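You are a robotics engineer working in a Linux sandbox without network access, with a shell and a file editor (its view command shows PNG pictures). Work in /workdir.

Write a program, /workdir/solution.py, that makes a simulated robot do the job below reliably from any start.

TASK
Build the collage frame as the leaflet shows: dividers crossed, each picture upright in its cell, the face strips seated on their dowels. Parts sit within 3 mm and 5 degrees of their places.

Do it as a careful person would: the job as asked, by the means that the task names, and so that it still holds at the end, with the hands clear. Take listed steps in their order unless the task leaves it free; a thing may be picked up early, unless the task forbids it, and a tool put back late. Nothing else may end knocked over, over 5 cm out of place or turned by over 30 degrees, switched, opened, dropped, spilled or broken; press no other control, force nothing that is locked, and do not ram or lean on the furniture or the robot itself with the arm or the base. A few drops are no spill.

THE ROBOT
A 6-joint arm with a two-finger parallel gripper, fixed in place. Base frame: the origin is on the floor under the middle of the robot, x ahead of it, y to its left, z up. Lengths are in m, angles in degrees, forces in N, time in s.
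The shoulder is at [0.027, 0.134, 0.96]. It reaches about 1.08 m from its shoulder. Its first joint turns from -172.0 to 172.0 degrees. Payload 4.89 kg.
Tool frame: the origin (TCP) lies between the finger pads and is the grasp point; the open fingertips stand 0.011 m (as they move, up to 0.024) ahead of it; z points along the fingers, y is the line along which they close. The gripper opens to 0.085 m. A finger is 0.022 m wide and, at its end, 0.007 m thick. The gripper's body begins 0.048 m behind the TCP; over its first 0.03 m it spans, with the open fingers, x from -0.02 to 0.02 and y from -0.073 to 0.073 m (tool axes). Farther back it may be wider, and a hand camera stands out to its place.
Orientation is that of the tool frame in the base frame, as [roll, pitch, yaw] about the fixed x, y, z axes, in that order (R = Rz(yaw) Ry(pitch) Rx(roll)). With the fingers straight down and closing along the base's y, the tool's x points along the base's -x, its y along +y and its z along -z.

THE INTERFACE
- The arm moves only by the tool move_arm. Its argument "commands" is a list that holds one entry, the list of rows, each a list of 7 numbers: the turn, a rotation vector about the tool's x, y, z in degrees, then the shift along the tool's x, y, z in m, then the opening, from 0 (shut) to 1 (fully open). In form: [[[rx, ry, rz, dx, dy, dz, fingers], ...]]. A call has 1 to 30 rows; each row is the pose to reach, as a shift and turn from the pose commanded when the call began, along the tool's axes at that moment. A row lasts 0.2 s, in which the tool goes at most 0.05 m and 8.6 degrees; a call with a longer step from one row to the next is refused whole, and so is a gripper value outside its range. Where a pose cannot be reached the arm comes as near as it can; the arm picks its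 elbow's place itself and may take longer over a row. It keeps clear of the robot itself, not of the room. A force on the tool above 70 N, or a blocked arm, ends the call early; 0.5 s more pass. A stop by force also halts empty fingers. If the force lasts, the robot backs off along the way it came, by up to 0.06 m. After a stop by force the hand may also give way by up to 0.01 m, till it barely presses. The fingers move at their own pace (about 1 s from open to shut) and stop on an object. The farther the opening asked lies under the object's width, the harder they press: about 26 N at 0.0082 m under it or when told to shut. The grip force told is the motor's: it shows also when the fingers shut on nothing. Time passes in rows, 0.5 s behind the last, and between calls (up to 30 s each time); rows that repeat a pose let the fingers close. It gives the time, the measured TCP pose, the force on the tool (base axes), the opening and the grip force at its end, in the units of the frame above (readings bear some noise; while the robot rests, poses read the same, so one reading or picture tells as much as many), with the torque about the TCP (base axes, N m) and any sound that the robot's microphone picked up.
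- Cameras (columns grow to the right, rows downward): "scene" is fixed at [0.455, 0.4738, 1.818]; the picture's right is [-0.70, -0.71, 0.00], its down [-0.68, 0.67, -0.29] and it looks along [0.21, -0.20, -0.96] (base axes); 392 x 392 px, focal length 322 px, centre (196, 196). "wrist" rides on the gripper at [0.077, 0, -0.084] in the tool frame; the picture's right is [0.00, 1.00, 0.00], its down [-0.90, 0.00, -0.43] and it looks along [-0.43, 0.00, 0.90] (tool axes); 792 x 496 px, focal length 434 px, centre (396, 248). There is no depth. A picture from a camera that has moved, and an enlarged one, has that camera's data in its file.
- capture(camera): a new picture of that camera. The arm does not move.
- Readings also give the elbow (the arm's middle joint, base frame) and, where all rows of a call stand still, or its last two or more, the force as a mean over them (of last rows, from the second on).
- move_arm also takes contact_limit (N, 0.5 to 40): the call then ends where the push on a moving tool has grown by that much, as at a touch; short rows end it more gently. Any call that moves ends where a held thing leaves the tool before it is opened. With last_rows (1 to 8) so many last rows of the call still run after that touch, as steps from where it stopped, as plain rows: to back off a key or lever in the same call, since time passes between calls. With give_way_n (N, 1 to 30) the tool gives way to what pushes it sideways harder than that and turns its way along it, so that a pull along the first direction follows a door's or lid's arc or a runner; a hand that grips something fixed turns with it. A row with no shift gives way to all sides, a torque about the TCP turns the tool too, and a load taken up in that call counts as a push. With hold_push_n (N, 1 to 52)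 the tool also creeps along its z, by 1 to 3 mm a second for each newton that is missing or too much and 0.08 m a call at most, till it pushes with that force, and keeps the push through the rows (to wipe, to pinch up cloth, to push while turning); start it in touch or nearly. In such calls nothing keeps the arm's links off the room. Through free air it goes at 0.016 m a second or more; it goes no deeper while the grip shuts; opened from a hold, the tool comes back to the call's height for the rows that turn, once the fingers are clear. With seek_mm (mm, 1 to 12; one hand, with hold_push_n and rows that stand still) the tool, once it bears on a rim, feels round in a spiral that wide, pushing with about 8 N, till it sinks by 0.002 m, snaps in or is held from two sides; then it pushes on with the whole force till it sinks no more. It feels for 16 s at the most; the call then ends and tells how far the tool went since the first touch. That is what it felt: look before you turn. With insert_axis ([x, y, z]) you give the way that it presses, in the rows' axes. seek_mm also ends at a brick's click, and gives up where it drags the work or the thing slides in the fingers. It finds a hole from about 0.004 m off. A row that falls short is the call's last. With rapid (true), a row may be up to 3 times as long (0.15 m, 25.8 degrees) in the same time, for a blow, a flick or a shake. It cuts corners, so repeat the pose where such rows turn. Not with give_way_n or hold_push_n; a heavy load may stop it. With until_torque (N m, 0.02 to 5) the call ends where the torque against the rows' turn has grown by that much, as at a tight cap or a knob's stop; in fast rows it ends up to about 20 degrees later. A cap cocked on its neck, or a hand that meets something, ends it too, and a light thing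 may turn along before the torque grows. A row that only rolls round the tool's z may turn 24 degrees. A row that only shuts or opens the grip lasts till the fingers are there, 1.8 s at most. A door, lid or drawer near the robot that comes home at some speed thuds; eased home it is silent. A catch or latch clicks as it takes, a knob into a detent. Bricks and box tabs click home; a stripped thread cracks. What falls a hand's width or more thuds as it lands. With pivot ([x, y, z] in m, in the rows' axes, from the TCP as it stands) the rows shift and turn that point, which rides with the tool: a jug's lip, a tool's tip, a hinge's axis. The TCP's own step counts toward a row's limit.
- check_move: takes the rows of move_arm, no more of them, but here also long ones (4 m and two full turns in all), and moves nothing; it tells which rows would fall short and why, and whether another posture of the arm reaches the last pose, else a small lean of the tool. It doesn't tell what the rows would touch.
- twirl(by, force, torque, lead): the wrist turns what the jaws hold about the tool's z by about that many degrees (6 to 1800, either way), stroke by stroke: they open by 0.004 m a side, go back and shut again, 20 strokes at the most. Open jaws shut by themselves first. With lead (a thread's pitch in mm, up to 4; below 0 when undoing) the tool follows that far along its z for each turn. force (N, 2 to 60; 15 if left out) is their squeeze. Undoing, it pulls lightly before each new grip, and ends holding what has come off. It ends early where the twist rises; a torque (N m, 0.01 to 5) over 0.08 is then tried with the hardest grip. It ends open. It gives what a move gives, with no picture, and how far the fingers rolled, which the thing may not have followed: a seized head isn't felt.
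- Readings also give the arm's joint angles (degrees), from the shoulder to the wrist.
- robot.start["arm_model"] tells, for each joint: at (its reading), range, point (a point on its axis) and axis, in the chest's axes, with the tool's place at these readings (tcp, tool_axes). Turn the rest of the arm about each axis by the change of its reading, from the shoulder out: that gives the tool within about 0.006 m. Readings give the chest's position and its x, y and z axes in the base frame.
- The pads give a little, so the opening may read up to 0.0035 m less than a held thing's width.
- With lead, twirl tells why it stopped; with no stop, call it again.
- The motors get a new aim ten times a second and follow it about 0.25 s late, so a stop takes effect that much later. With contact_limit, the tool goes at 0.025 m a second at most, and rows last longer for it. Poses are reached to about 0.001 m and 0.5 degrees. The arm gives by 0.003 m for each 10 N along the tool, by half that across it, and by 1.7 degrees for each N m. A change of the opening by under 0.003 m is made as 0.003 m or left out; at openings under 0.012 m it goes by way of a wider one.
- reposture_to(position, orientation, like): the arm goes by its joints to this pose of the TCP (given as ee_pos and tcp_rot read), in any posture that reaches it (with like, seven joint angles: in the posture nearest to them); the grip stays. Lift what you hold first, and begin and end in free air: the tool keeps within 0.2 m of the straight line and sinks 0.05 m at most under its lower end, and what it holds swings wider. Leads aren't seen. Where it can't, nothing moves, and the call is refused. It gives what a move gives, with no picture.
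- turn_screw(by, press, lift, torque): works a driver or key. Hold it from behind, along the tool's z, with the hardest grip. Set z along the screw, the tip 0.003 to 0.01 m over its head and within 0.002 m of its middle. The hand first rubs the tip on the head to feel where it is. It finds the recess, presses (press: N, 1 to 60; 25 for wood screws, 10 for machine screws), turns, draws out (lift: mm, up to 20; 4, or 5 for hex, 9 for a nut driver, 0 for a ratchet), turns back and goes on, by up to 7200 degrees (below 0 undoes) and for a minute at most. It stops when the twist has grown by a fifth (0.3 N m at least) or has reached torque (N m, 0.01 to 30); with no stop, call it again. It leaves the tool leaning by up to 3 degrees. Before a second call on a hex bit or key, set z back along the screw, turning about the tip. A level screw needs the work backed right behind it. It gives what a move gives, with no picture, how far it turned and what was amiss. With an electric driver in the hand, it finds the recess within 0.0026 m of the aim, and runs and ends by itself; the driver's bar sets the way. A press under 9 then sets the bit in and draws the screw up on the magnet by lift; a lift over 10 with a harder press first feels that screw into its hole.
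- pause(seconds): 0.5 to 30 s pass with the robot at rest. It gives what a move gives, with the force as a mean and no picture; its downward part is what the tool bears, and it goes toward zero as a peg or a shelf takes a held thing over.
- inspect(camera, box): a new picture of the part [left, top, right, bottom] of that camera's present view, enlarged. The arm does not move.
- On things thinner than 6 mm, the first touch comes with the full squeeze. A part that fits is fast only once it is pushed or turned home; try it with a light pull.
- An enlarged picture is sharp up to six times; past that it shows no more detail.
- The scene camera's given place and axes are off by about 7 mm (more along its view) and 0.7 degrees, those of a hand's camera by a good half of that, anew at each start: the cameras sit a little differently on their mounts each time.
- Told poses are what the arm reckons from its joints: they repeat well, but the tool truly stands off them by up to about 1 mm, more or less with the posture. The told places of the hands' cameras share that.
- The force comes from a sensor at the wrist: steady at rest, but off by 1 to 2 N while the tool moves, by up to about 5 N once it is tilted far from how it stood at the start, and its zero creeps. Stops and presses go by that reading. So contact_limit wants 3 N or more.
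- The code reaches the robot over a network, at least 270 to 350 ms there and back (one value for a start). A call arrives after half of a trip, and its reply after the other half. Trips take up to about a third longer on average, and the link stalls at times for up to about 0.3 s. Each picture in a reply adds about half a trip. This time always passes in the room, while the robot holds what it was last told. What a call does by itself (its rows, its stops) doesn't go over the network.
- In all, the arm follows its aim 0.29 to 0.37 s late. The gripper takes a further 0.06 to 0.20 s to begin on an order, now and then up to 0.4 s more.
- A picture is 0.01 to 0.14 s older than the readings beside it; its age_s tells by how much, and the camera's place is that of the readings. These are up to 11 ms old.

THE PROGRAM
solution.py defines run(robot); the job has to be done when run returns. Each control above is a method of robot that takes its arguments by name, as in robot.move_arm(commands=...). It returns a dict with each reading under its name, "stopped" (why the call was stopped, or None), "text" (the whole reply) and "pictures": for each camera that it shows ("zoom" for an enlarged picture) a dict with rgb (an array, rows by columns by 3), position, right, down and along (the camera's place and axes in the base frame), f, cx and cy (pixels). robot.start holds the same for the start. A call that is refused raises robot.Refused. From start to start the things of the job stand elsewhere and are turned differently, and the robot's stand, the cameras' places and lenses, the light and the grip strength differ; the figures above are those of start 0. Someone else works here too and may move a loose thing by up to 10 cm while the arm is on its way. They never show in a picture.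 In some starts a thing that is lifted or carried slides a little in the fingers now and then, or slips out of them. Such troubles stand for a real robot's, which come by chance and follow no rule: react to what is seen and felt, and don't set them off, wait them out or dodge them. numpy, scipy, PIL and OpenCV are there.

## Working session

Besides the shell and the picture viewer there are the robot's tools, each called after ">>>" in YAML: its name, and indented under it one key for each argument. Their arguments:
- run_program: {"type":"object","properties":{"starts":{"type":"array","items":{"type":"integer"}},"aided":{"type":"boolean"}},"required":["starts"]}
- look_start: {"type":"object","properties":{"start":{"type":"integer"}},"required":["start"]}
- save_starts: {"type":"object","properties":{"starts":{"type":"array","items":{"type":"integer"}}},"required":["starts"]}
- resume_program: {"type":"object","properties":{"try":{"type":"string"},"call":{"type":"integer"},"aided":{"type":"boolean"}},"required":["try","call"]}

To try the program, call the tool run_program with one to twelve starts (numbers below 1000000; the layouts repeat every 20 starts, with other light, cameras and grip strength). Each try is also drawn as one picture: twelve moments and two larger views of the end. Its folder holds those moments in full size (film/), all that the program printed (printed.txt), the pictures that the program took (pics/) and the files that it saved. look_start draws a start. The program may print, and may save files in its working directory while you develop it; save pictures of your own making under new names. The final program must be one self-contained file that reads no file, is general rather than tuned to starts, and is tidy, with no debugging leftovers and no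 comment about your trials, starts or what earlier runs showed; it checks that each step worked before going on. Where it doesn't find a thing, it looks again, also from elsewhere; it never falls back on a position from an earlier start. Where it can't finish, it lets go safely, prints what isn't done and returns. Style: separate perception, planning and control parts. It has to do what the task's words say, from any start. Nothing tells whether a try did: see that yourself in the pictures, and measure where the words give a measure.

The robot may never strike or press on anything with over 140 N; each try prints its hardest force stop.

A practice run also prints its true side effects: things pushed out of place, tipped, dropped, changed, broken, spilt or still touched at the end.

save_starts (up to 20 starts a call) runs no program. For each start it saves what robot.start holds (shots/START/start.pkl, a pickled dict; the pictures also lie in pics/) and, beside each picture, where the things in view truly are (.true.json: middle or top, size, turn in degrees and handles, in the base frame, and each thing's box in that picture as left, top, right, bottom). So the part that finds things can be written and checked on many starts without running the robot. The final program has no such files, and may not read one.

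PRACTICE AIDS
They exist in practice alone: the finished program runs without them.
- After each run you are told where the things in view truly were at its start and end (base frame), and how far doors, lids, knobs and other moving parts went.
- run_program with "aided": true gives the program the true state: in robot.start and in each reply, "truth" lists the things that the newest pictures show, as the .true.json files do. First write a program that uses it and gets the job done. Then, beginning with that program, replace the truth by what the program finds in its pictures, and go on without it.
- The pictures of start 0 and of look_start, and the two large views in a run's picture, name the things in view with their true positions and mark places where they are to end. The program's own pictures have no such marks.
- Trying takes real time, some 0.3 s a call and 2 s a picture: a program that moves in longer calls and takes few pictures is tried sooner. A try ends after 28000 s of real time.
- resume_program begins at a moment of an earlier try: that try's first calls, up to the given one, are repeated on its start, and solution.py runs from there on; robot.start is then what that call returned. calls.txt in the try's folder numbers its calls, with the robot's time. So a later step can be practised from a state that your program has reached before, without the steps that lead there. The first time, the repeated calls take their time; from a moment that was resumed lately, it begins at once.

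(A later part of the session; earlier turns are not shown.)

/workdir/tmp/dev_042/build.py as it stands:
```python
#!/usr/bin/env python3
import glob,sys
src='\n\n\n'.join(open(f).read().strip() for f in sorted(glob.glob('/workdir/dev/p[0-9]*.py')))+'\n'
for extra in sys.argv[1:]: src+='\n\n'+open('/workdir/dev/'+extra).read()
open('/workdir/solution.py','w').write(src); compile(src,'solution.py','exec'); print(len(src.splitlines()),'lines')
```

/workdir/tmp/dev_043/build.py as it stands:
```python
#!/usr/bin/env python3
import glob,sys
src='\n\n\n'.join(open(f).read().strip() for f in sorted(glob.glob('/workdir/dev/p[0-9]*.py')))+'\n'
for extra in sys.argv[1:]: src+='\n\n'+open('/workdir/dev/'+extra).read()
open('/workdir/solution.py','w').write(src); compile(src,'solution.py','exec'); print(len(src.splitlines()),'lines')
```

>>> run_program:
  starts: [324,333,328,331,321,325]
  aided: true

```text
start 324: the program ran to its end; ended at 1448 s after 602 calls; force stops 0; side effects: none; picture: runs/043_start324/film.png
truly, at the start (base frame, m): long divider middle [0.525, 0.218, 0.756], turned -90.0 degrees; long divider middle [0.485, 0.218, 0.756], turned -90.0 degrees; short divider middle [0.515, 0.498, 0.756], turned -90.0 degrees; short divider middle [0.48, 0.498, 0.756], turned -90.0 degrees; picture block middle [0.458, -0.065, 0.756], turned -114.0 degrees; picture block middle [0.734, -0.067, 0.758], turned 165.0 degrees; picture block middle [0.561, -0.046, 0.758], turned 106.0 degrees; picture block middle [0.808, -0.169, 0.755], turned -121.0 degrees; picture block middle [0.492, -0.142, 0.758], turned -173.0 degrees; picture block middle [0.628, 0.05, 0.758], turned -27.0 degrees; picture block middle [0.64, -0.08, 0.758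], turned 160.0 degrees; picture block middle [0.656, -0.162, 0.758], turned 122.0 degrees; picture block middle [0.521, -0.222, 0.756], turned 137.0 degrees; long face strip middle [0.665, 0.406, 0.764], turned 0.0 degrees; short face strip middle [0.665, 0.474, 0.764], turned 0.0 degrees; long face strip middle [0.649, 0.657, 0.761], turned -29.0 degrees
truly, at the end (base frame, m): long divider middle [0.69, 0.218, 0.762], turned -90.0 degrees; long divider middle [0.641, 0.218, 0.762], turned 90.0 degrees; short divider middle [0.666, 0.187, 0.762], turned 180.0 degrees; short divider middle [0.666, 0.248, 0.762], turned 180.0 degrees; picture block middle [0.457, -0.065, 0.756], turned -113.0 degrees; picture block middle [0.734, -0.067, 0.758], turned 165.0 degrees; picture block middle [0.561, -0.046, 0.758], turned 106.0 degrees; picture block middle [0.809, -0.169, 0.755], turned -121.0 degrees; picture block middle [0.492, -0.142, 0.758], turned -173.0 degrees; picture block middle [0.628, 0.05, 0.758], turned -27.0 degrees; picture block middle [0.64, -0.08, 0.758], turned 160.0 degrees; picture block middle [0.656, -0.162, 0.758], turned 122.0 degrees; picture block middle [0.521, -0.223, 0.756], turned 137.0 degrees; long face strip middle [0.753, 0.218, 0.773], turned 90.0 degrees; short face strip middle [0.666, 0.113, 0.773], turned 0.0 degrees; long face strip middle [0.578, 0.218, 0.773], turned -90.0 degrees
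long divider: staged drop
long divider: staged drop
long divider: staged drop
short divider: staged drop
short divider: staged drop
long face strip: staged drop
short face strip: staged drop
long face strip: staged drop
Not done: blue picture, orange picture, green picture, yellow picture, red picture, teal picture, purple picture, brown picture, pink picture
filled 8 mishaps 8 real 1356

start 333: the program ran to its end; ended at 2958 s after 1181 calls; force stops 0; side effects: none; picture: runs/043_start333/film.png
truly, at the start (base frame, m): long divider middle [0.584, 0.171, 0.756], turned -103.0 degrees; long divider middle [0.624, -0.02, 0.756], turned 0.0 degrees; short divider middle [0.551, 0.46, 0.747], turned 89.0 degrees; short divider middle [0.58, 0.448, 0.756], turned -90.0 degrees; picture block middle [0.579, -0.169, 0.758], turned 85.0 degrees; picture block middle [0.783, -0.061, 0.758], turned 0.0 degrees; picture block middle [0.658, -0.106, 0.758], turned -36.0 degrees; picture block middle [0.889, -0.196, 0.758], turned -163.0 degrees; picture block middle [0.568, -0.249, 0.758], turned 156.0 degrees; picture block middle [0.574, -0.084, 0.758], turned 93.0 degrees; picture block middle [0.79, -0.137, 0.758], turned -146.0 degrees; picture block middle [0.901, -0.098, 0.757], turned 137.0 degrees; picture block middle [0.826, -0.271, 0.756], turned -169.0 degrees; long face strip middle [0.765, 0.356, 0.764], turned 0.0 degrees; short face strip middle [0.765, 0.424, 0.764], turned 0.0 degrees; long face strip middle [0.787, 0.579, 0.764], turned -171.0 degrees
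truly, at the end (base frame, m): long divider middle [0.74, 0.167, 0.762], turned -90.0 degrees; long divider middle [0.79, 0.167, 0.762], turned 90.0 degrees; short divider middle [0.765, 0.136, 0.762], turned 0.0 degrees; short divider middle [0.766, 0.198, 0.762], turned 180.0 degrees; picture block middle [0.579, -0.169, 0.758], turned 85.0 degrees; picture block middle [0.783, -0.061, 0.758], turned 0.0 degrees; picture block middle [0.658, -0.106, 0.758], turned -36.0 degrees; picture block middle [0.889, -0.196, 0.758], turned -163.0 degrees; picture block middle [0.568, -0.249, 0.758], turned 156.0 degrees; picture block middle [0.574, -0.084, 0.758], turned 93.0 degrees; picture block middle [0.79, -0.137, 0.758], turned -146.0 degrees; picture block middle [0.903, -0.098, 0.756], turned 137.0 degrees; picture block middle [0.826, -0.273, 0.755], turned -171.0 degrees; long face strip middle [0.852, 0.167, 0.773], turned 90.0 degrees; short face strip middle [0.765, 0.062, 0.773], turned 0.0 degrees; long face strip middle [0.678, 0.167, 0.773], turned -90.0 degrees
long divider: staged drop
long divider: staged drop
long divider: staged drop
short divider: staged drop
short divider: staged drop
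long face strip: staged drop
short face strip: staged drop
short face strip: the short face strip did not go in
short face strip: no short face strip was found
long face strip: staged drop
long face strip: the long face strip did not go in
Not done: blue picture, orange picture, green picture, yellow picture, red picture, teal picture, purple picture, brown picture, pink picture
filled 8 mishaps 12 real 2862

start 328: the program ran to its end; ended at 2510 s after 1023 calls; force stops 0; side effects: none; picture: runs/043_start328/film.png
truly, at the start (base frame, m): long divider middle [0.675, 0.118, 0.756], turned -90.0 degrees; long divider middle [0.635, 0.118, 0.756], turned -90.0 degrees; short divider middle [0.665, 0.398, 0.756], turned -90.0 degrees; short divider middle [0.619, 0.346, 0.756], turned 76.0 degrees; picture block middle [0.6, -0.241, 0.754], turned 94.0 degrees; picture block middle [0.619, -0.077, 0.758], turned 57.0 degrees; picture block middle [0.69, -0.167, 0.758], turned -90.0 degrees; picture block middle [0.831, -0.285, 0.758], turned 140.0 degrees; picture block middle [0.69, -0.262, 0.758], turned -90.0 degrees; picture block middle [0.95, -0.195, 0.757], turned 76.0 degrees; picture block middle [0.786, -0.167, 0.758], turned 125.0 degrees; picture block middle [0.804, -0.075, 0.758], turned -21.0 degrees; picture block middle [0.905, -0.094, 0.758], turned 19.0 degrees; long face strip middle [0.815, 0.306, 0.764], turned 0.0 degrees; short face strip middle [0.815, 0.374, 0.764], turned 0.0 degrees; long face strip middle [0.815, 0.51, 0.764], turned 0.0 degrees
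truly, at the end (base frame, m): long divider middle [0.79, 0.118, 0.762], turned 90.0 degrees; long divider middle [0.839, 0.118, 0.762], turned -90.0 degrees; short divider middle [0.814, 0.149, 0.762], turned 0.0 degrees; short divider middle [0.814, 0.087, 0.762], turned 0.0 degrees; picture block middle [0.598, -0.241, 0.754], turned 92.0 degrees; picture block middle [0.619, -0.077, 0.758], turned 57.0 degrees; picture block middle [0.69, -0.167, 0.758], turned -90.0 degrees; picture block middle [0.831, -0.285, 0.758], turned 140.0 degrees; picture block middle [0.69, -0.262, 0.758], turned -90.0 degrees; picture block middle [0.951, -0.195, 0.756], turned 77.0 degrees; picture block middle [0.786, -0.167, 0.758], turned 125.0 degrees; picture block middle [0.804, -0.075, 0.758], turned -21.0 degrees; picture block middle [0.905, -0.094, 0.758], turned 19.0 degrees; long face strip middle [0.901, 0.118, 0.773], turned 90.0 degrees; short face strip middle [0.814, 0.013, 0.773], turned 0.0 degrees; long face strip middle [0.727, 0.118, 0.773], turned -90.0 degrees
long divider: staged drop
long divider: the fingers did not close on the long divider
long divider: the fingers did not close on the long divider
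long divider: the fingers did not close on the long divider
long divider: the long divider has moved
long divider: no long divider was found
long divider: the fingers did not close on the long divider
long divider: the fingers did not close on the long divider
long divider: staged drop
long divider: staged drop
short divider: staged drop
short divider: staged drop
long face strip: staged drop
short face strip: staged drop
long face strip: staged drop
Not done: blue picture, orange picture, green picture, yellow picture, red picture, teal picture, purple picture, brown picture, pink picture
filled 8 mishaps 15 real 2274

start 331: the program ran to its end; ended at 1751 s after 740 calls; force stops 0; side effects: none; picture: runs/043_start331/film.png
truly, at the start (base frame, m): long divider middle [0.758, 0.362, 0.756], turned -175.0 degrees; long divider middle [0.56, 0.314, 0.756], turned 91.0 degrees; short divider middle [0.565, 0.498, 0.756], turned -90.0 degrees; short divider middle [0.53, 0.498, 0.756], turned -90.0 degrees; picture block middle [0.86, -0.106, 0.755], turned -11.0 degrees; picture block middle [0.765, -0.095, 0.758], turned -64.0 degrees; picture block middle [0.535, -0.227, 0.755], turned 102.0 degrees; picture block middle [0.765, -0.202, 0.758], turned 45.0 degrees; picture block middle [0.656, -0.224, 0.755], turned -4.0 degrees; picture block middle [0.601, -0.08, 0.758], turned -2.0 degrees; picture block middle [0.685, 0.019, 0.758], turned -168.0 degrees; picture block middle [0.506, 0.061, 0.756], turned 179.0 degrees; picture block middle [0.518, -0.016, 0.758], turned -143.0 degrees; long face strip middle [0.715, 0.406, 0.764], turned 0.0 degrees; short face strip middle [0.715, 0.474, 0.764], turned 0.0 degrees; long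 face strip middle [0.681, 0.691, 0.753], turned 0.0 degrees
truly, at the end (base frame, m): long divider middle [0.69, 0.218, 0.762], turned 90.0 degrees; long divider middle [0.74, 0.218, 0.762], turned 90.0 degrees; short divider middle [0.715, 0.249, 0.762], turned 0.0 degrees; short divider middle [0.715, 0.187, 0.762], turned -180.0 degrees; picture block middle [0.861, -0.106, 0.755], turned -11.0 degrees; picture block middle [0.765, -0.095, 0.758], turned -64.0 degrees; picture block middle [0.535, -0.228, 0.755], turned 102.0 degrees; picture block middle [0.765, -0.202, 0.758], turned 45.0 degrees; picture block middle [0.656, -0.225, 0.755], turned -3.0 degrees; picture block middle [0.601, -0.08, 0.758], turned -2.0 degrees; picture block middle [0.685, 0.019, 0.758], turned -168.0 degrees; picture block middle [0.505, 0.061, 0.756], turned 180.0 degrees; picture block middle [0.518, -0.016, 0.758], turned -143.0 degrees; long face strip middle [0.802, 0.217, 0.773], turned 90.0 degrees; short face strip middle [0.715, 0.323, 0.773], turned 180.0 degrees; long face strip middle [0.628, 0.218, 0.773], turned -90.0 degrees
long divider: staged drop
long divider: staged drop
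long divider: staged drop
short divider: staged drop
short divider: staged drop
long face strip: staged drop
short face strip: staged drop
long face strip: the part slipped out of the fingers
long face strip: staged drop
Not done: blue picture, orange picture, green picture, yellow picture, red picture, teal picture, purple picture, brown picture, pink picture
filled 8 mishaps 9 real 1624

start 321: the program ran to its end; ended at 2036 s after 831 calls; force stops 0; side effects: none; picture: runs/043_start321/film.png
truly, at the start (base frame, m): long divider middle [0.757, 0.074, 0.756], turned 0.0 degrees; long divider middle [0.635, 0.218, 0.756], turned -90.0 degrees; short divider middle [0.665, 0.498, 0.756], turned -90.0 degrees; short divider middle [0.63, 0.498, 0.756], turned -90.0 degrees; picture block middle [0.706, -0.069, 0.758], turned 122.0 degrees; picture block middle [0.919, 0.029, 0.758], turned 177.0 degrees; picture block middle [0.616, -0.014, 0.758], turned -149.0 degrees; picture block middle [0.953, -0.188, 0.756], turned 23.0 degrees; picture block middle [0.701, -0.216, 0.757], turned -105.0 degrees; picture block middle [0.838, -0.011, 0.758], turned -84.0 degrees; picture block middle [0.902, -0.067, 0.758], turned -94.0 degrees; picture block middle [0.607, -0.156, 0.756], turned 78.0 degrees; picture block middle [0.812, -0.087, 0.758], turned 148.0 degrees; long face strip middle [0.815, 0.406, 0.764], turned 0.0 degrees; short face strip middle [0.815, 0.474, 0.764], turned 0.0 degrees; long face strip middle [0.812, 0.625, 0.764], turned 173.0 degrees
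truly, at the end (base frame, m): long divider middle [0.791, 0.218, 0.762], turned 90.0 degrees; long divider middle [0.84, 0.218, 0.762], turned -90.0 degrees; short divider middle [0.815, 0.187, 0.762], turned -180.0 degrees; short divider middle [0.815, 0.249, 0.762], turned 0.0 degrees; picture block middle [0.706, -0.069, 0.758], turned 122.0 degrees; picture block middle [0.919, 0.029, 0.758], turned 177.0 degrees; picture block middle [0.616, -0.014, 0.758], turned -149.0 degrees; picture block middle [0.954, -0.188, 0.756], turned 22.0 degrees; picture block middle [0.701, -0.217, 0.757], turned -103.0 degrees; picture block middle [0.838, -0.011, 0.758], turned -84.0 degrees; picture block middle [0.902, -0.067, 0.758], turned -94.0 degrees; picture block middle [0.605, -0.156, 0.756], turned 79.0 degrees; picture block middle [0.812, -0.087, 0.758], turned 148.0 degrees; long face strip middle [0.902, 0.218, 0.773], turned 90.0 degrees; short face strip middle [0.815, 0.113, 0.773], turned 0.0 degrees; long face strip middle [0.728, 0.218, 0.773], turned -90.0 degrees
long divider: staged drop
long divider: staged drop
long divider: staged drop
long divider: the fingers did not close on the long divider
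short divider: staged drop
short divider: staged drop
long face strip: staged drop
short face strip: staged drop
long face strip: staged drop
Not done: blue picture, orange picture, green picture, yellow picture, red picture, teal picture, purple picture, brown picture, pink picture
filled 8 mishaps 9 real 1955

start 325: the program ran to its end; ended at 2036 s after 837 calls; force stops 0; side effects: none; picture: runs/043_start325/film.png
truly, at the start (base frame, m): long divider middle [0.625, 0.218, 0.756], turned -90.0 degrees; long divider middle [0.585, 0.218, 0.756], turned -90.0 degrees; short divider middle [0.615, 0.498, 0.756], turned -90.0 degrees; short divider middle [0.58, 0.498, 0.756], turned -90.0 degrees; picture block middle [0.719, -0.192, 0.758], turned 151.0 degrees; picture block middle [0.733, -0.078, 0.758], turned -108.0 degrees; picture block middle [0.908, -0.051, 0.756], turned -139.0 degrees; picture block middle [0.901, -0.142, 0.757], turned 35.0 degrees; picture block middle [0.609, -0.16, 0.758], turned -168.0 degrees; picture block middle [0.785, 0.012, 0.758], turned -20.0 degrees; picture block middle [0.809, -0.119, 0.758], turned 85.0 degrees; picture block middle [0.583, 0.073, 0.758], turned 103.0 degrees; picture block middle [0.625, -0.051, 0.758], turned 179.0 degrees; long face strip middle [0.765, 0.406, 0.764], turned 0.0 degrees; short face strip middle [0.765, 0.474, 0.764], turned 0.0 degrees; long face strip middle [0.744, 0.677, 0.755], turned 174.0 degrees
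truly, at the end (base frame, m): long divider middle [0.647, 0.213, 0.751], turned -90.0 degrees; long divider middle [0.791, 0.217, 0.762], turned -90.0 degrees; short divider middle [0.615, 0.497, 0.756], turned -90.0 degrees; short divider middle [0.58, 0.497, 0.756], turned -90.0 degrees; picture block middle [0.719, -0.193, 0.758], turned 151.0 degrees; picture block middle [0.733, -0.079, 0.758], turned -108.0 degrees; picture block middle [0.909, -0.051, 0.755], turned -139.0 degrees; picture block middle [0.903, -0.142, 0.757], turned 35.0 degrees; picture block middle [0.609, -0.161, 0.758], turned -168.0 degrees; picture block middle [0.785, 0.011, 0.758], turned -20.0 degrees; picture block middle [0.809, -0.12, 0.758], turned 85.0 degrees; picture block middle [0.583, 0.072, 0.758], turned 104.0 degrees; picture block middle [0.625, -0.052, 0.758], turned 179.0 degrees; long face strip middle [0.765, 0.405, 0.764], turned 0.0 degrees; short face strip middle [0.765, 0.473, 0.764], turned 0.0 degrees; long face strip middle [0.744, 0.677, 0.755], turned 174.0 degrees
long divider: staged drop
long divider: staged drop
long divider: found no way to take the long divider
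long divider: no long divider was found
Not done: long divider, short divider, short divider, blue picture, orange picture, green picture, yellow picture, red picture, teal picture, purple picture, brown picture, pink picture, long face strip, long face strip, short face strip, short face strip
filled 1 mishaps 4 real 2045
```

```bash
cd /workdir && python3 dev/build.py && cat dev/ev.py && cat dev/d_log.py && ls runs/043_start325 && wc runs/043_start325/printed.txt
```

```text
2196 lines
#!/usr/bin/env python3
"""short digest of a run's events: dev/ev.py 021 [start]"""
import sys,glob,re
for d in sorted(glob.glob(f'/workdir/runs/{sys.argv[1]}_start{sys.argv[2] if len(sys.argv)>2 else "*"}')):
    E=open(d+'/events.txt').read().splitlines(); out=[]; touches=0
    for k,e in enumerate(E):
        m=re.search(r'height (\S+)',e)
        if m and 'feel True' in E[k-1] and float(m[1])>3.5: touches+=1
        if re.search(r'MISHAP|PRESSED|STOOD|slide|detour|Traceback|Error|sound|stock .*missing \[.+\]|again .* None$',e): out.append(re.sub(r'np.float64','',e)[:130])
        if 'SEATED' in e:
            if touches: out.append(f'{e} after {touches} touches')
            touches=0
    print('==',d.split('/')[-1],'seated',sum('SEATED' in e for e in E),E[-1][:14]); print('\n'.join(out[:int(sys.argv[3]) if len(sys.argv)>3 else 24]))
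# ---- dev hooks
import pickle, time, traceback
_LOG={'views':[],'events':[]}
_T=[0.0]; _N=[0]
def _say(*a):
    line=f'[{_N[0]} {_T[0]:.0f}s] '+' '.join(str(x) for x in a); _LOG['events'].append(line); open('events.txt','a').write(line+'\n')
def _tw(t): return np.r_[t[:3]*1e3,np.degrees(t[3:])].round(2).tolist()
def _wrap(owner,name,after):
    get=(lambda: owner[name]) if isinstance(owner,dict) else (lambda: getattr(owner,name))
    f=get()
    def g(*a,**k):
        r=f(*a,**k); after(r,*a,**k); return r
    if isinstance(owner,dict): owner[name]=g
    else: setattr(owner,name,g)
_G=globals(); _B=[None]
def _c(p): return _tw(to_twist(inverse(_B[0].bench.case)@p))
def _note(r,s,reply):
    _T[0]=reply['time_s']; _N[0]+=1
    if reply.get('stopped') and 'as much as was asked' not in reply['stopped']: _say('   stopped:',reply['stopped'][:50],reply['force'])
    if 'sound' in reply and reply['sound']: _say('   sound',reply['sound'])
_wrap(Arm,'note',_note)
_TR=[[]]
def _pic(s):
    r=s.robot.capture(camera='wrist'); _N[0]+=1; _TR[0]=r.get('truth',[]); return r['pictures']['wrist']
Arm.picture=_pic
def _true(p):
    if not _TR[0]: return ''
    t=min(_TR[0],key=lambda t:np.linalg.norm(p[:3,3]-t['centre'])); e=(t['centre']-p[:3,3])*1e3
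    return 'TRUE d%s dyaw %.1f tilt %s/%.1f'%(e.round(1).tolist(),(t['yaw']-heading_of(p[:3,0])+90)%180-90,t['tilt'],lean_of(p[:3,2])) if np.linalg.norm(e)<40 else 'TRUE none'
_lu=Arm.line_up
def _l(s,goal,m):
    M=[]; r=_lu(s,goal,lambda t:(M.append(round(float(m(t)),1)),m(t))[1]); _say('  line_up',r,M); return r
Arm.line_up=_l
def _look(r,s): r.n=len(_LOG['views']); _LOG['views'].append((None,r.tool,r.width,r.focal,r.centre,s.bench.case.copy(),s.held and (s.held.kind.name,s.held.pose.copy())))
_wrap(Scout,'look',_look)
_wrap(_G,'track_held',lambda r,v,h:_say('  held v%d q%.2f'%(v.n,r.quality),_tw(to_twist(inverse(v.tool)@r.pose@inverse(h.pose))),'w%.1f'%(v.width*1e3),'at',_c(r.pose)[:3],_true(r.pose)))
_wrap(_G,'track_part',lambda r,v,p,o:_say('  lying v%d q%.2f'%(v.n,r.quality),_tw(to_twist(inverse(p.pose)@r.pose))))
_wrap(_G,'track_case',lambda r,v,b,o=():_say('  case v%d'%v[0].n,r if r is None else _tw(to_twist(inverse(b.case)@r))))
_wrap(_G,'find_again',lambda r,v,p,b,*a:_say(' again',p.name,[x.n for x in v],r and (r.name,round(float(r.merit),2),_c(r.pose),_true(r.pose))))
_wrap(_G,'height_above',lambda r,*a:_say('  height %.1f'%(r*1e3)))
_wrap(Scout,'take_stock',lambda r,s,v,*a:_say('stock',len(s.bench.loose),'missing',[p.name for p in s.bench.missing()]))
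#_wrap(Arm,'settle',lambda r,s,g,**k:_say('  settle',_tw(np.r_[(s.tool-g)[:3,3],to_twist(inverse(g)@s.tool)[3:]])))
_wrap(Arm,'feel',lambda r,s,g,**k:_say('  feel',r,((s.tool-g)[:3,3]*1e3).round(1).tolist(),s.force.tolist()))
_wrap(GraspPlanner,'detour',lambda r,*a:_say(' detour',r and (round(r[0].cost,1),_c(r[1]))))
_wrap(GraspPlanner,'slide_out',lambda r,*a:_say(' slide',r and ([_c(p) for p in r[1]],_tw(to_twist(r[0]))[:3])))
_wrap(GraspPlanner,'upswing',lambda r,s,h:_say(' upswing',r and _c(r(0)),h.pose[1,2].round(1)))
_wrap(Builder,'stand_up',lambda r,*a:_say(' STOOD'))
_wrap(Builder,'put_down',lambda r,s,p:_say(' PUT',_c(p)))
_pick=Builder.pick
def _p(s,part,g,*a,**k): _say('PICK',part.name,'cost %.1f'%g.cost,'open %.0f'%(g.opening*1e3),_tw(to_twist(g.hold@inverse(DOWN)))); return _pick(s,part,g,*a,**k)
Builder.pick=_p
_wrap(Builder,'level_on_rim',lambda r,s,b:_say('  levelled',_tw(to_twist(s.held.pose))[:3]))
_wrap(_G,'track_seated',lambda r,v,p,o:_say('  seat v%d q%.2f'%(v[0].n,r.quality),_tw(to_twist(inverse(p.pose)@r.pose)),_true(r.pose)))
_wrap(Builder,'confirm',lambda r,s,p:_say('SEATED',p.name))
_wrap(Arm,'close_on',lambda r,s,*w:r or _say('  close',r,s.width))
_wrap(Builder,'press',lambda r,s,p:_say(' PRESSED'))
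_mi=Mishap.__init__
def _m(s,*a): _mi(s,*a); _say('MISHAP',*a)
Mishap.__init__=_m
_bi=Builder.__init__
def _b(s,robot): _bi(s,robot); _B[0]=s
Builder.__init__=_b
_run=run
def run(robot):
    t0=time.time()
    try: _run(robot)
    except Exception: _say(traceback.format_exc()); print(traceback.format_exc()[-100:])
    b=_B[0]; o=b.optics; _LOG['optics']=(o.told_mount,o.error,o.gains,o.level); _LOG['start']={k:v for k,v in robot.start.items()}
    _LOG['filled']=[p.filled for p in b.bench.places]; _LOG['loose']=[(p.kind.name,p.pose,p.picture and p.picture.name) for p in b.bench.loose]; _LOG['case']=b.bench.case
    pickle.dump(_LOG,open('log.pkl','wb'))
    print('filled',sum(_LOG['filled']),'mishaps',sum('MISHAP' in e for e in _LOG['events']),'real %.0f'%(time.time()-t0))
calls.txt
events.txt
film
film.png
log.pkl
pics
printed.txt
solution.py
  6  69 429 runs/043_start325/printed.txt
```

```bash
cd /workdir && sed 's/np.float64//g' runs/043_start325/events.txt | cut -c1-230 | head -90; wc -l runs/043_start325/events.txt
```

```text
[45 79s] stock 17 missing []
[50 118s]  again long divider [22, 23] ('long divider', 0.97, [-139.52, 0.17, -12.78, -0.12, 0.01, 90.02], 'TRUE d[-0.0, 0.6, -0.1] dyaw -0.0 tilt 0/0.1')
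[50 118s] PICK long divider cost 0.0 open 16 [-18.55, 0.0, 21.48, 0.0, 0.0, 0.0]
[53 126s]   lying v24 q0.84 [0.01, 0.35, -0.0, -0.01, 0.02, 0.03]
[54 130s]   feel False [0.5, -0.1, 0.2] [0.4, -0.5, 0.4]
[57 134s]   held v25 q0.81 [-0.04, 0.66, 0.0, -0.01, -0.0, 0.0] w4.0 at [-139.88, 0.28, 12.24] TRUE d[0.4, 0.4, -0.1] dyaw -0.1 tilt 0/0.1
[59 139s] STAGE long divider [-108.0, 0.0, 35.0]
[60 141s] MISHAP staged drop
[72 164s]   case v26 [-0.09, 0.18, 0.15, -0.03, 0.09, -0.0]
[72 164s]  again long divider [26, 28, 29, 27] ('long divider', 0.86, [-179.38, 0.02, -11.62, 0.91, 0.24, 89.94], 'TRUE d[-0.0, 0.5, -1.6] dyaw 0.1 tilt 0/0.9')
[72 164s]  again brown picture [29, 26] ('brown picture', 0.76, [-181.9, -144.98, -10.55, -3.01, -0.93, 103.83], 'TRUE d[0.5, 0.5, -0.8] dyaw -0.8 tilt 0/2.7')
[72 164s] stock 17 missing []
[77 175s]  again long divider [30, 31] ('long divider', 0.87, [-104.31, -0.7, -13.39, -1.39, -1.59, 90.26], 'TRUE d[-0.1, 1.2, 0.2] dyaw -0.3 tilt 0/1.8')
[77 175s]  detour None
[77 175s]  slide ([[-104.31, -0.7, -13.39, -1.39, -1.59, 90.26], [-124.31, -0.8, -13.43, -1.39, -1.59, 90.26]], [0.04, 9.73, 31.64])
[79 180s]   lying v32 q0.86 [0.29, 0.12, 0.02, 0.18, -0.05, 0.08]
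[81 188s]   feel True [0.7, 0.4, 4.6] [0.2, -0.5, 0.8]
[88 203s]  again long divider [33, 34] ('long divider', 0.97, [-179.27, -0.04, -13.46, 0.34, 0.22, 90.07], 'TRUE d[-0.1, 0.6, 0.2] dyaw -0.1 tilt 0/0.4')
[88 203s] PICK long divider cost 0.0 open 16 [-18.55, 0.0, 21.48, 0.0, 0.0, 0.0]
[91 210s]   lying v35 q0.86 [0.05, 0.5, -0.01, 0.01, 0.05, -0.06]
[93 216s]   feel False [-0.3, 0.3, -0.2] [0.1, 0.0, 0.5]
[96 220s]   held v36 q0.86 [0.15, 0.65, 0.0, -0.0, -0.0, 0.0] w4.0 at [-180.79, 0.13, 11.25] TRUE d[0.3, 0.4, 0.5] dyaw 0.0 tilt 0/0.5
[98 226s] STAGE long divider [-113.0, -0.0, 36.0]
[99 228s] MISHAP staged drop
[111 251s]   case v37 [0.14, -0.17, -0.09, -0.04, -0.04, -0.04]
[111 251s]  again brown picture [40, 37] ('brown picture', 0.7, [-181.71, -145.04, -10.6, -3.23, -1.2, 103.92], 'TRUE d[0.2, 0.6, -0.7] dyaw -0.9 tilt 0/3.0')
[111 251s]  again long divider [38, 37, 39, 40] ('long divider', 0.8, [-122.79, 0.02, -15.52, 53.85, 52.9, 77.7], 'TRUE d[0.2, 0.6, 0.5] dyaw -0.4 tilt 71/68.8')
[111 251s] stock 17 missing []
[116 262s]  again long divider [41, 42] ('long divider', 0.6, [-110.08, 0.52, -13.27, -46.35, -46.59, 80.29], 'TRUE d[-1.5, -0.9, -4.7] dyaw 0.6 tilt 90/59.7')
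[116 262s]  detour None
[116 262s]  slide None
[116 262s]  slanted None
[116 262s]  clear None
[116 262s] MISHAP found no way to take the long divider
[128 294s]   case v43 [-0.1, -0.02, 0.12, -0.01, 0.01, -0.03]
[128 294s]  again brown picture [46, 43] ('brown picture', 0.81, [-181.72, -145.0, -11.17, -3.12, -1.43, 103.88], 'TRUE d[0.4, 0.5, -0.3] dyaw -0.8 tilt 0/2.9')
[128 294s]  again long divider [44, 43, 46, 45] ('long divider', 0.85, [-122.91, 0.49, -15.59, 54.98, 54.41, 76.93], 'TRUE d[0.5, 0.1, 0.4] dyaw -0.4 tilt 71/70.6')
[128 294s]  again long divider [44, 43, 46, 45] None
[128 294s] stock 16 missing ['long divider']
[133 308s]  again long divider [47, 48] ('long divider', 0.87, [-122.81, 0.03, -15.95, 54.87, 53.9, 77.4], 'TRUE d[0.4, 0.6, 0.8] dyaw -0.5 tilt 71/70.2')
[133 308s]  detour None
[133 308s]  slide None
[133 308s]  slanted None
[133 308s]  clear ([[-122.81, 0.03, -15.95, 54.87, 53.9, 77.4], [-118.6, -4.24, -15.95, 54.87, 53.9, 77.4]], [0.13, 24.88, 8.26])
[135 321s]   lying v49 q0.74 [0.57, 0.32, -0.02, -0.0, -0.06, -0.09]
[137 329s]   feel True [0.5, 0.2, 6.0] [0.2, -0.1, 1.8]
[144 343s]  again long divider [50, 51] ('long divider', 0.88, [-119.97, -3.21, -15.74, 54.15, 53.43, 77.38], 'TRUE d[0.5, -0.2, 0.6] dyaw -0.3 tilt 71/69.4')
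[144 343s]  detour None
[144 343s]  slide None
[144 343s]  slanted None
[144 343s]  clear ([[-119.97, -3.21, -15.74, 54.15, 53.43, 77.38], [-120.04, -9.21, -15.75, 54.15, 53.43, 77.38]], [0.01, 24.77, 8.55])
[146 356s]   lying v52 q0.73 [-0.13, 0.77, -0.33, 0.01, -0.03, -0.07]
[148 364s]   feel True [0.8, -0.2, 6.0] [-0.1, 0.0, 1.8]
[155 378s]  again long divider [53, 54] ('long divider', 0.9, [-120.19, -8.98, -15.89, 55.42, 54.25, 76.98], 'TRUE d[-0.3, 0.6, 0.7] dyaw -0.2 tilt 71/70.8')
[155 378s]  detour None
[155 378s]  slide None
[155 378s]  slanted None
[155 378s]  clear ([[-120.19, -8.98, -15.89, 55.42, 54.25, 76.98], [-124.48, -13.17, -15.91, 55.42, 54.25, 76.98]], [0.12, 24.97, 8.0])
[157 391s]   lying v55 q0.71 [0.16, 0.38, -0.18, 0.0, 0.08, -0.12]
[159 399s]   feel True [0.8, 0.2, 6.0] [0.1, 0.0, 1.8]
[166 414s]  again long divider [56, 57] ('long divider', 0.9, [-121.7, -10.53, -15.89, 54.9, 54.47, 77.1], 'TRUE d[0.3, 0.1, -0.3] dyaw 0.5 tilt 73/70.6')
[166 414s]  detour None
[166 414s]  slide None
[166 414s]  slanted None
[166 414s]  clear ([[-121.7, -10.53, -15.89, 54.9, 54.47, 77.1], [-121.74, -16.53, -15.9, 54.9, 54.47, 77.1]], [-0.02, 24.94, 8.09])
[168 426s]   lying v58 q0.66 [-0.04, 0.4, -0.23, 0.0, 0.09, -0.09]
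[170 434s]   feel True [0.1, 0.0, 5.3] [0.2, 0.1, 2.0]
[177 449s]  again long divider [59, 60] ('long divider', 0.91, [-121.95, -15.81, -15.95, 54.94, 54.79, 77.16], 'TRUE d[0.5, 0.4, -0.2] dyaw 0.3 tilt 71/70.8')
[177 449s]  detour None
[177 449s]  slide None
[177 449s]  slanted None
[177 449s]  clear ([[-121.95, -15.81, -15.95, 54.94, 54.79, 77.16], [-121.97, -21.81, -15.96, 54.94, 54.79, 77.16]], [-0.05, 24.97, 8.0])
[179 461s]   lying v61 q0.72 [0.03, 0.34, -0.22, 0.0, 0.03, -0.19]
[181 469s]   feel True [0.4, 0.1, 5.4] [0.3, 0.4, 2.1]
[188 483s]  again long divider [62, 63] ('long divider', 0.9, [-122.14, -20.46, -16.7, 54.67, 54.69, 77.4], 'TRUE d[-0.3, 0.1, 0.5] dyaw 0.1 tilt 72/70.5')
[188 483s]  detour None
[188 483s]  slide None
[188 483s]  slanted None
[188 483s]  clear ([[-122.14, -20.46, -16.7, 54.67, 54.69, 77.4], [-122.15, -50.46, -16.74, 54.67, 54.69, 77.4]], [24.95, 24.98, 8.13])
[190 496s]   lying v64 q0.69 [0.34, 0.48, -0.14, 0.0, 0.02, 0.0]
[192 504s]   feel True [0.4, -0.0, 6.2] [1.0, 0.0, 1.1]
[199 522s]  again long divider [65, 66] ('long divider', 0.76, [-122.61, -44.52, -18.21, 69.22, 69.29, 69.44], 'TRUE d[0.2, 0.1, -0.0] dyaw -0.1 tilt 90/90.0')
[199 522s]  detour None
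[199 522s]  detour ((4.5), [0.0, -61.0, 2.0, 90.0, -0.0, -0.0])
[199 522s]  slide ([[-122.61, -44.52, -18.21, 69.22, 69.29, 69.44], [-118.61, -44.51, -18.2, 69.22, 69.29, 69.44], [-118.53, -84.51, -18.26, 69.22, 69.29, 69.44]], [24.99, 26.34, 0.0])
[201 528s]   lying v67 q0.74 [0.17, -0.0, -0.26, -0.02, -0.01, -0.14]
[203 536s]   feel True [-0.1, 0.0, 4.2] [0.3, 0.2, 1.3]
[211 557s]  again long divider [68, 69] ('long divider', 0.9, [-121.76, -81.03, -18.4, 69.21, 69.27, 69.35], 'TRUE d[0.4, 0.6, 0.1] dyaw 0.0 tilt 90/90.0')
[211 557s]  detour ((5.0), [0.0, -61.0, 2.0, 90.0, -0.0, -0.0])
[211 557s] PICK long divider cost 5.0 open 26 [-64.0, 23.57, 0.0, -90.0, -0.0, -0.0]
307 runs/043_start325/events.txt
```

```bash
cd /workdir && cat dev/p3c_find.py
```

```text
# ======================================================================================
# Perception: finding the loose parts
# ======================================================================================

CELL = 2 * MM
FAINT_FIT, GOOD_FIT, SURE_FIT = 0.42, 0.58, 0.85


def top_view(views, layer, bench, level, left_out):
    """A layer of the views, averaged on a level plane of the bench, with some known parts left out."""
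    x, y = np.meshgrid(np.arange(*BENCH_X, CELL), np.arange(*BENCH_Y, CELL))
    points = apply(bench.case, np.stack([x, y, np.full_like(x, level)], -1))
    known = [solid for part in left_out for solid in part.solids]
    total, weight = np.zeros(x.shape, np.float32), np.zeros(x.shape, np.float32)
    for view in views:
        pixels = view.project(points)
        seen = sample(view.clear * (1 - view.silhouette(known, grow=2)), pixels)
        total += seen * sample(cv2.blur(getattr(view, layer), (2, 2)), pixels)
        weight += seen
    if bench.leaflet:
        total[bench.leaflet.distances(points) < 0] = 0.0
    return total / np.maximum(weight, 1.0)


def bench_pose(bench, pixel, level, heading):
    x, y = np.array([BENCH_X[0], BENCH_Y[0]]) + np.asarray(pixel) * CELL
    return bench.case @ shift(x, y, level) @ turn(Z, heading)


def find_leaflet(views, bench):
    """The room that the leaflet takes up, from where its white foot meets the green table; or None."""
    table = ramp(top_view(views, "greenness", bench, TABLE, ()), 0.0, 0.07)
    grid, found = np.stack(np.meshgrid(spread(0.09, CELL), spread(0.24, CELL)), -1), []
    for heading in spread(16, 0.5):
        behind, along = np.moveaxis(grid @ turn(Z, heading)[:2, :2], -1, 0) / MM
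        beyond, foot, front = np.abs(along) - LEAFLET_WIDTH / 2, np.abs(behind - 7) < 7, np.abs(behind + 5) < 5
        green = (front & (beyond < 0), foot & (np.abs(beyond - 10) < 10))
        white = (foot & (beyond < 0), foot & (np.abs(beyond + 10) < 10))
        scores = cv2.filter2D(table, -1, sum(g / g.sum() - w / w.sum() for g, w in zip(green, white)))
        _, score, _, pixel = cv2.minMaxLoc(scores * (np.arange(*BENCH_X, CELL) > 0.13))
        found.append((score, bench_pose(bench, pixel, 0.0, heading)))
    score, p = max(found, key=lambda f: f[0])
    return leaning_card(-6, both(LEAFLET_WIDTH / 2 + 8)).moved(p) if score > 1.3 else None


def bar_seeds(image, length, width, flank, count):
    """The best places of a dark bar in a top view, each as (strength, pixel, heading)."""
    side = int(np.hypot(*image.shape))
    long, wide, far = int(length / CELL), max(int(width / CELL), 2), int(flank / CELL)
    found = []
    for heading in np.arange(0, 180, 2.0):
        matrix = cv2.getRotationMatrix2D((image.shape[1] / 2, image.shape[0] / 2), heading, 1.0)
        matrix[:, 2] += (side - np.array(image.shape[::-1])) / 2
        turned = cv2.warpAffine(image, matrix, (side, side))
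        inside, beyond = cv2.blur(turned, (long | 1, wide | 1)), cv2.blur(turned, (7, wide | 1))
        score = (inside - 0.4 * (np.roll(inside, far, 0) + np.roll(inside, -far, 0))
                 - 0.1 * (np.roll(beyond, long // 2 + 7, 1) + np.roll(beyond, -long // 2 - 7, 1)))
        for _ in range(count):
            _, strength, _, (column, row) = cv2.minMaxLoc(score)
            if strength < 0.25:
                break
            found.append((strength, cv2.invertAffineTransform(matrix) @ (column, row, 1), heading))
            score[max(row - far, 0):row + far, max(column - long // 2, 0):column + long // 2] = 0
    seeds = []
    for seed in sorted(found, key=lambda s: -s[0]):
        offsets = [((seed[1] - pixel) @ [1, 1j] * np.exp(-1j * np.radians(heading)), seed[2] - heading)
                   for _, pixel, heading in seeds]
        if not any(abs(o.real) < long / 2 and abs(o.imag) < far and abs(np.sin(np.radians(a))) < 0.4 for o, a in offsets):
            seeds.append(seed)
    return seeds[:count]


def notch_support(view, kind, p, others):
    """Evidence for a divider's way up: what shows through its notches is lighter or darker than the wood beside them."""
    points = np.array([(x + dx * MM, 0, kind.notch_side * z * MM)
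                       for x in kind.marks for dx in both(0.8) for z in (2.5, 3.5, 4.5, 5.5)])
    seen = (view.shows(apply(p, points)) & ~hidden(view.eye, apply(p, points), others, until=0.98)
            & ~hidden(apply(inverse(p), view.eye), points, kind.shape.solids, margin=0.6 * MM, until=np.inf))
    notch, *flanks = (np.log(sample(view.brightness, view.project(apply(p, points + x * MM * X))) + 10) for x in (0, -5, 5))
    contrast = np.maximum(notch - np.maximum(*flanks), np.minimum(*flanks) - notch)
    return np.sum(3 * ramp(contrast, 0.04, 0.2) - 1.5, where=seen)


def bead_support(view, kind, p, others):
    """Evidence for a strip's way up: its gilt bead and its dowels are in sight where they should be."""
    reach = kind.size[0] / 2 - 0.03
    points = [(x, (BEAD[0] + 0.4) * MM, (BEAD[1] + 0.5) * MM) for x in np.linspace(-reach, reach, 40)]
    points = np.array(points + [(x, DOWEL_Y * MM, z * MM) for x in kind.marks for z in np.linspace(-17, -12, 8)])
    seen = (view.shows(apply(p, points)) & ~hidden(view.eye, apply(p, points), others, until=0.98)
            & ~hidden(apply(inverse(p), view.eye), points, kind.body, margin=0.2 * MM))
    return np.sum(2.5 * view.gold(apply(p, points)) - 1, where=seen)


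def facing(views, kind, p, most):
    """Those views that show the most of a part at p, the nearer ones first."""
    points = apply(p, kind.shape.outline[::5])
    shares = [view.shows(points).mean() / np.sqrt(np.linalg.norm(view.eye - p[:3, 3])) for view in views]
    return [views[k] for k in np.argsort(shares)[::-1][:most] if shares[k] > 0.25]


def settled(part, supports):
    """1 if the part touches what it lies on, down to 0.5 if it floats or is sunk in."""
    rest = supports.clearance(apply(part.pose, part.kind.shape.outline))
    return 0.5 + 0.5 * ramp(abs(rest), 6 * MM, 2 * MM)


def propped(kind, p, supports):
    """The pose that a bar at a level pose p takes on what is below it, which may prop up one of its ends."""
    x = np.linspace(-0.5, 0.5, 40) * kind.size[0]
    z = supports.tops(apply(p, np.outer(x, X)))
    rises = (z[20:] - z[:20, None]) / (x[20:] - x[:20, None])
    middles = z[:20, None] - rises * x[:20, None]
    height, rise = middles.max() + kind.size[2] / 2, rises.flat[middles.argmax()]
    return raised(p, height - p[2, 3]) @ turn(Y, -np.degrees(np.arctan(rise)))


ACROSS = twists(y=spread(12, 1.5), z=spread(12, 2), yaw=spread(3, 0.75))
ALONG = twists(x=spread(24, 1.5))
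CLOSER = twists(y=spread(2, 1), z=spread(2, 1), roll=spread(12, 6), pitch=spread(4, 1), yaw=spread(0.5, 0.5))
STANCES = {"divider": [turn(X, roll) for roll in (0, 78, 102)],
           "strip": [turn(Z, way) @ turn(X, roll) for way in (0, 180) for roll in (0, 35, -25, -47, 90, 180, -147)]}


def judge_bar(views, kind, guess, others, reaches=(2.5, 1.2, 0.6)):
    """Fits a divider or strip. Returns (merit, pose)."""
    fit = fit_shape(views, kind.shape, "dark", guess, leeway(5, 4, 4, 8, 3, 3), reaches, others)
    if kind.family == "divider":
        ways, support = [fit.pose, fit.pose @ turn(X, 180)], notch_support
    else:
        ways, support = [fit.pose], bead_support
    evidence = [sum(support(view, kind, p, others) for view in views) / max(len(fit.hits), 100) for p in ways]
    marks = [np.clip(share, -0.3, 0.3) + 0.003 * p[2, 2] for share, p in zip(evidence, ways)]
    return fit.quality * min(fit.matched / 60, 1.0) + 0.6 * max(marks), ways[np.argmax(marks)]


def fit_bar(views, kind, seed, others, supports):
    """The best pose of a divider or strip near the seed, however it lies. Returns (merit, pose)."""
    views, rough, found = facing(views, kind, seed, 6), [], []
    leaning = propped(kind, seed, supports)
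    for start, stance in itertools.product([seed, leaning] if 4 < gap(seed, leaning)[1] < 25 else [seed], STANCES[kind.family]):
        p = search_shape(views[:4], kind.shape, "dark", start @ stance, (ACROSS, ALONG, CLOSER), others, inverse(stance))
        rough.append(judge_bar(views[:4], kind, p, others, (2.5,)))
    for merit, p in sorted(rough, key=lambda r: -r[0])[:3]:
        if merit > 0.25:
            p = search_shape(views, kind.shape, "dark", p, (ALONG, CLOSER), others)
            merit, p = judge_bar(views, kind, p, others)
        found.append((merit * settled(Part(kind, p), supports), p))
    return max(found, key=lambda r: r[0])


def overlap(a, b):
    """Whether two parts are taken to fill the same space."""
    line = np.outer(np.linspace(-0.45, 0.45, 19), a.kind.size * X)
    local = np.abs(apply(inverse(b.pose) @ a.pose, line))
    return np.mean(np.all(local < b.kind.size / 2 + [0, 2.5 * MM, 2.5 * MM], 1)) > 0.3


def discredit(part, bench):
    """How much merit a find loses for having been refuted before."""
    return 0.12 * sum(other.kind is part.kind and overlap(part, other) for other in bench.refuted)


def find_bars(views, bench, least):
    """Adds those of the missing dividers and strips that the views show to the bench's loose parts."""
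    searches = {"strip": ((-3, -14), 0.016, 0.028, 0.025), "divider": ((-13, -25, 2), 0.004, 0.016, 0.0)}
    for family, (levels, width, flank, mitre) in searches.items():
        for _ in range(2):
            wanted = [place.kind for place in bench.missing() if place.kind.family == family]
            others, supports, taken, fits = bench.solids(), bench.supports(), bench.parts(), []
            count = len(wanted) + 2 + min(len(bench.refuted), 3)
            for level in levels if wanted else ():
                image = top_view(views, "darkness", bench, level * MM, [part for part in taken if part.kind is not BLOCK])
                for kind in dict.fromkeys(wanted):
                    for _, pixel, heading in bar_seeds(image, kind.size[0] - mitre, width, flank, count):
                        seed = Part(kind, bench_pose(bench, pixel, level * MM, heading))
                        if not any(fit.kind is kind and fit.merit > SURE_FIT and overlap(seed, fit) for fit in fits):
                            merit, p = fit_bar(views, kind, seed.pose, others, supports)
                            fits.append(Part(kind, p, merit=merit - discredit(Part(kind, p), bench)))
            for part in sorted(fits, key=lambda fit: -fit.merit):
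                if part.merit > least and not any(overlap(part, other) for other in taken):
                    taken.append(part)
                    if part.kind in wanted:
                        wanted.remove(part.kind)
                        bench.loose.append(part)


def skyline_contrast(views, p, skyline):
    """How much paler the face of a block at p is above this skyline than below it, in the best view."""
    x = np.linspace(-24, 24, 25)
    y = np.interp(x, *np.transpose(skyline))
    gap_y = 3.2 * np.hypot(1, np.gradient(y, x))
    points = apply(p, np.array([np.column_stack([x, y + s * gap_y, np.full_like(x, 9)]) for s in both(1)]) * MM)
    best = 0.0
    for view in views:
        seen = view.shows(points).all(0)
        if seen.sum() > 14 and unit(view.eye - p[:3, 3]) @ p[:3, 2] > 0.3:
            below, above = sample(view.colour, view.project(points)).min(-1)[:, seen]
            best = max(best, np.mean(np.clip((above - below) / (above + 20), -0.2, 0.35)))
    return best


def block_hue(views, p):
    """The hue (degrees) and brightness of a block's most colourful patches, or None if it has none."""
    grid = np.array(list(itertools.product(np.linspace(-0.9, 0.9, 11), repeat=3)))
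    points = apply(p, grid / np.abs(grid).max(1, keepdims=True).clip(0.1) * 0.92 * BLOCK.size / 2)
    colours = np.vstack([sample(view.colour, view.project(points))[view.shows(points)] for view in views])
    hue, saturation, value = cv2.cvtColor(colours[None].astype(np.float32) / 255, cv2.COLOR_RGB2HSV)[0].T
    strong = (saturation > 0.22) & (value > 0.08)
    if strong.sum() < 0.25 * len(hue) or strong.sum() < 50:
        return None
    strong &= saturation >= np.median(saturation[strong])
    middle = np.angle(np.mean(np.exp(1j * np.radians(hue[strong]))), deg=True)
    return middle + np.median((hue[strong] - middle + 180) % 360 - 180), np.percentile(value[strong], 60)


def read_block(views, p):
    """Tells which picture a block at p is and turns the pose to fit it. Returns (part, doubt) or None."""
    colour = block_hue(views, p)
    if colour is None:
        return None
    turns = [p @ flip for flip in (np.eye(4), turn(Z, 180), turn(X, 180), turn(Y, 180))]
    readings = []
    for picture in PICTURES:
        doubt = abs((colour[0] - picture.hue + 180) % 360 - 180) / 12
        if picture.name in ("orange", "brown"):
            doubt += ramp(colour[1], 0.35, 0.6) if picture.name == "brown" else ramp(colour[1], 0.6, 0.35)
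        if doubt < 3:
            contrasts = [skyline_contrast(views, q, picture.skyline) for q in turns]
            facing = [max(unit(view.eye - q[:3, 3]) @ q[:3, 2] for view in views) for q in turns]
            way = np.argmax(contrasts) if max(contrasts) > 0.07 else np.argmin(facing)
            readings.append((Part(BLOCK, turns[way], picture), doubt - 5 * max(contrasts)))
    return min(readings, key=lambda r: r[1], default=None)


def block_seeds(image, count):
    """The best places of a block in a top view of vivid colours, each as (pixel, heading)."""
    image = closed(image, 0.016 / CELL)
    grid = np.arange(-22, 23) * CELL
    headings, scores = np.arange(0, 180, 10), []
    for heading in headings:
        local = (grid + 1j * grid[:, None]) * np.exp(-1j * np.radians(heading))
        beyond = np.maximum(np.abs(local.real) - BLOCK.size[0] / 2, np.abs(local.imag) - BLOCK.size[1] / 2)
        inside, ring = beyond < 0, (beyond > 3 * MM) & (beyond < 9 * MM)
        scores.append(cv2.filter2D(image, -1, inside / inside.sum() - 0.6 * ring / ring.sum()))
    best, way = np.max(scores, 0), np.argmax(scores, 0)
    for _ in range(count):
        _, strength, _, pixel = cv2.minMaxLoc(best)
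        if strength > 0.12:
            yield pixel, headings[way[pixel[::-1]]]
            cv2.circle(best, pixel, int(0.035 / CELL), 0.0, -1)


def fit_block(views, seed, others, supports):
    """The best pose of a block near the seed, lying flat or else standing on a side. Returns (merit, pose)."""
    views = facing(views, BLOCK, seed, 6)
    slack, found = leeway(8, 8, 4, 9, 9, 12), []
    flat = [turn(Z, heading) for heading in (0, -15, 15, 90)]
    aside = [shift(x * MM, y * MM) @ turn(Z, heading) for x, y in ((9, 0), (-9, 0), (0, 9), (0, -9)) for heading in (0, 90)]
    upended = [turn(Z, heading) @ stance for heading in range(0, 180, 30)
               for stance in (shift(z=0.013) @ turn(X, 90), shift(z=0.019) @ turn(Y, 90))]
    for stances in (flat, aside + [turn(Z, 45), turn(Z, -45)], upended):
        rough = [fit_shape(views[:4], BLOCK.shape, "colour", seed @ stance, slack, (9, 6, 3, 2), others) for stance in stances]
        for fit in sorted(rough, key=lambda f: f.quality)[-2:]:
            fit = fit_shape(views, BLOCK.shape, "colour", fit.pose, slack, (5, 2.5, 1.2, 0.6), others)
            found.append((fit.quality * min(fit.matched / 60, 1.0) * settled(Part(BLOCK, fit.pose), supports), fit.pose))
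        if not 0.2 < max(merit for merit, _ in found) < GOOD_FIT + 0.15:
            break
    return max(found, key=lambda f: f[0])


def find_blocks(views, bench, least):
    """Adds those of the missing picture blocks that the views show to the bench's loose parts."""
    wanted = [place.picture for place in bench.missing() if place.picture]
    if not wanted:
        return
    others, supports, readings = bench.solids(), bench.supports(), []
    for pixel, heading in block_seeds(top_view(views, "vivid", bench, MAT + 14 * MM, bench.parts()), len(wanted) + 8):
        seed = bench_pose(bench, pixel, MAT + 8 * MM, heading)
        rises = (0, 10, 21) if supports.clearance(apply(seed, BLOCK.shape.outline)) < -4 * MM else (0,)
        merit, p = max((fit_block(views, raised(seed, rise * MM), others, supports) for rise in rises), key=lambda f: f[0])
        reading = read_block(views, p) if merit > least else None
        if reading:
            readings.append((reading[1] - 4 * (merit - discredit(reading[0], bench)), replace(reading[0], merit=merit)))
    for doubt, part in sorted(readings, key=lambda r: r[0]):
        if doubt < -1.5 and part.picture in wanted and not any(overlap(part, other) for other in bench.parts()):
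            wanted.remove(part.picture)
            bench.loose.append(part)
```

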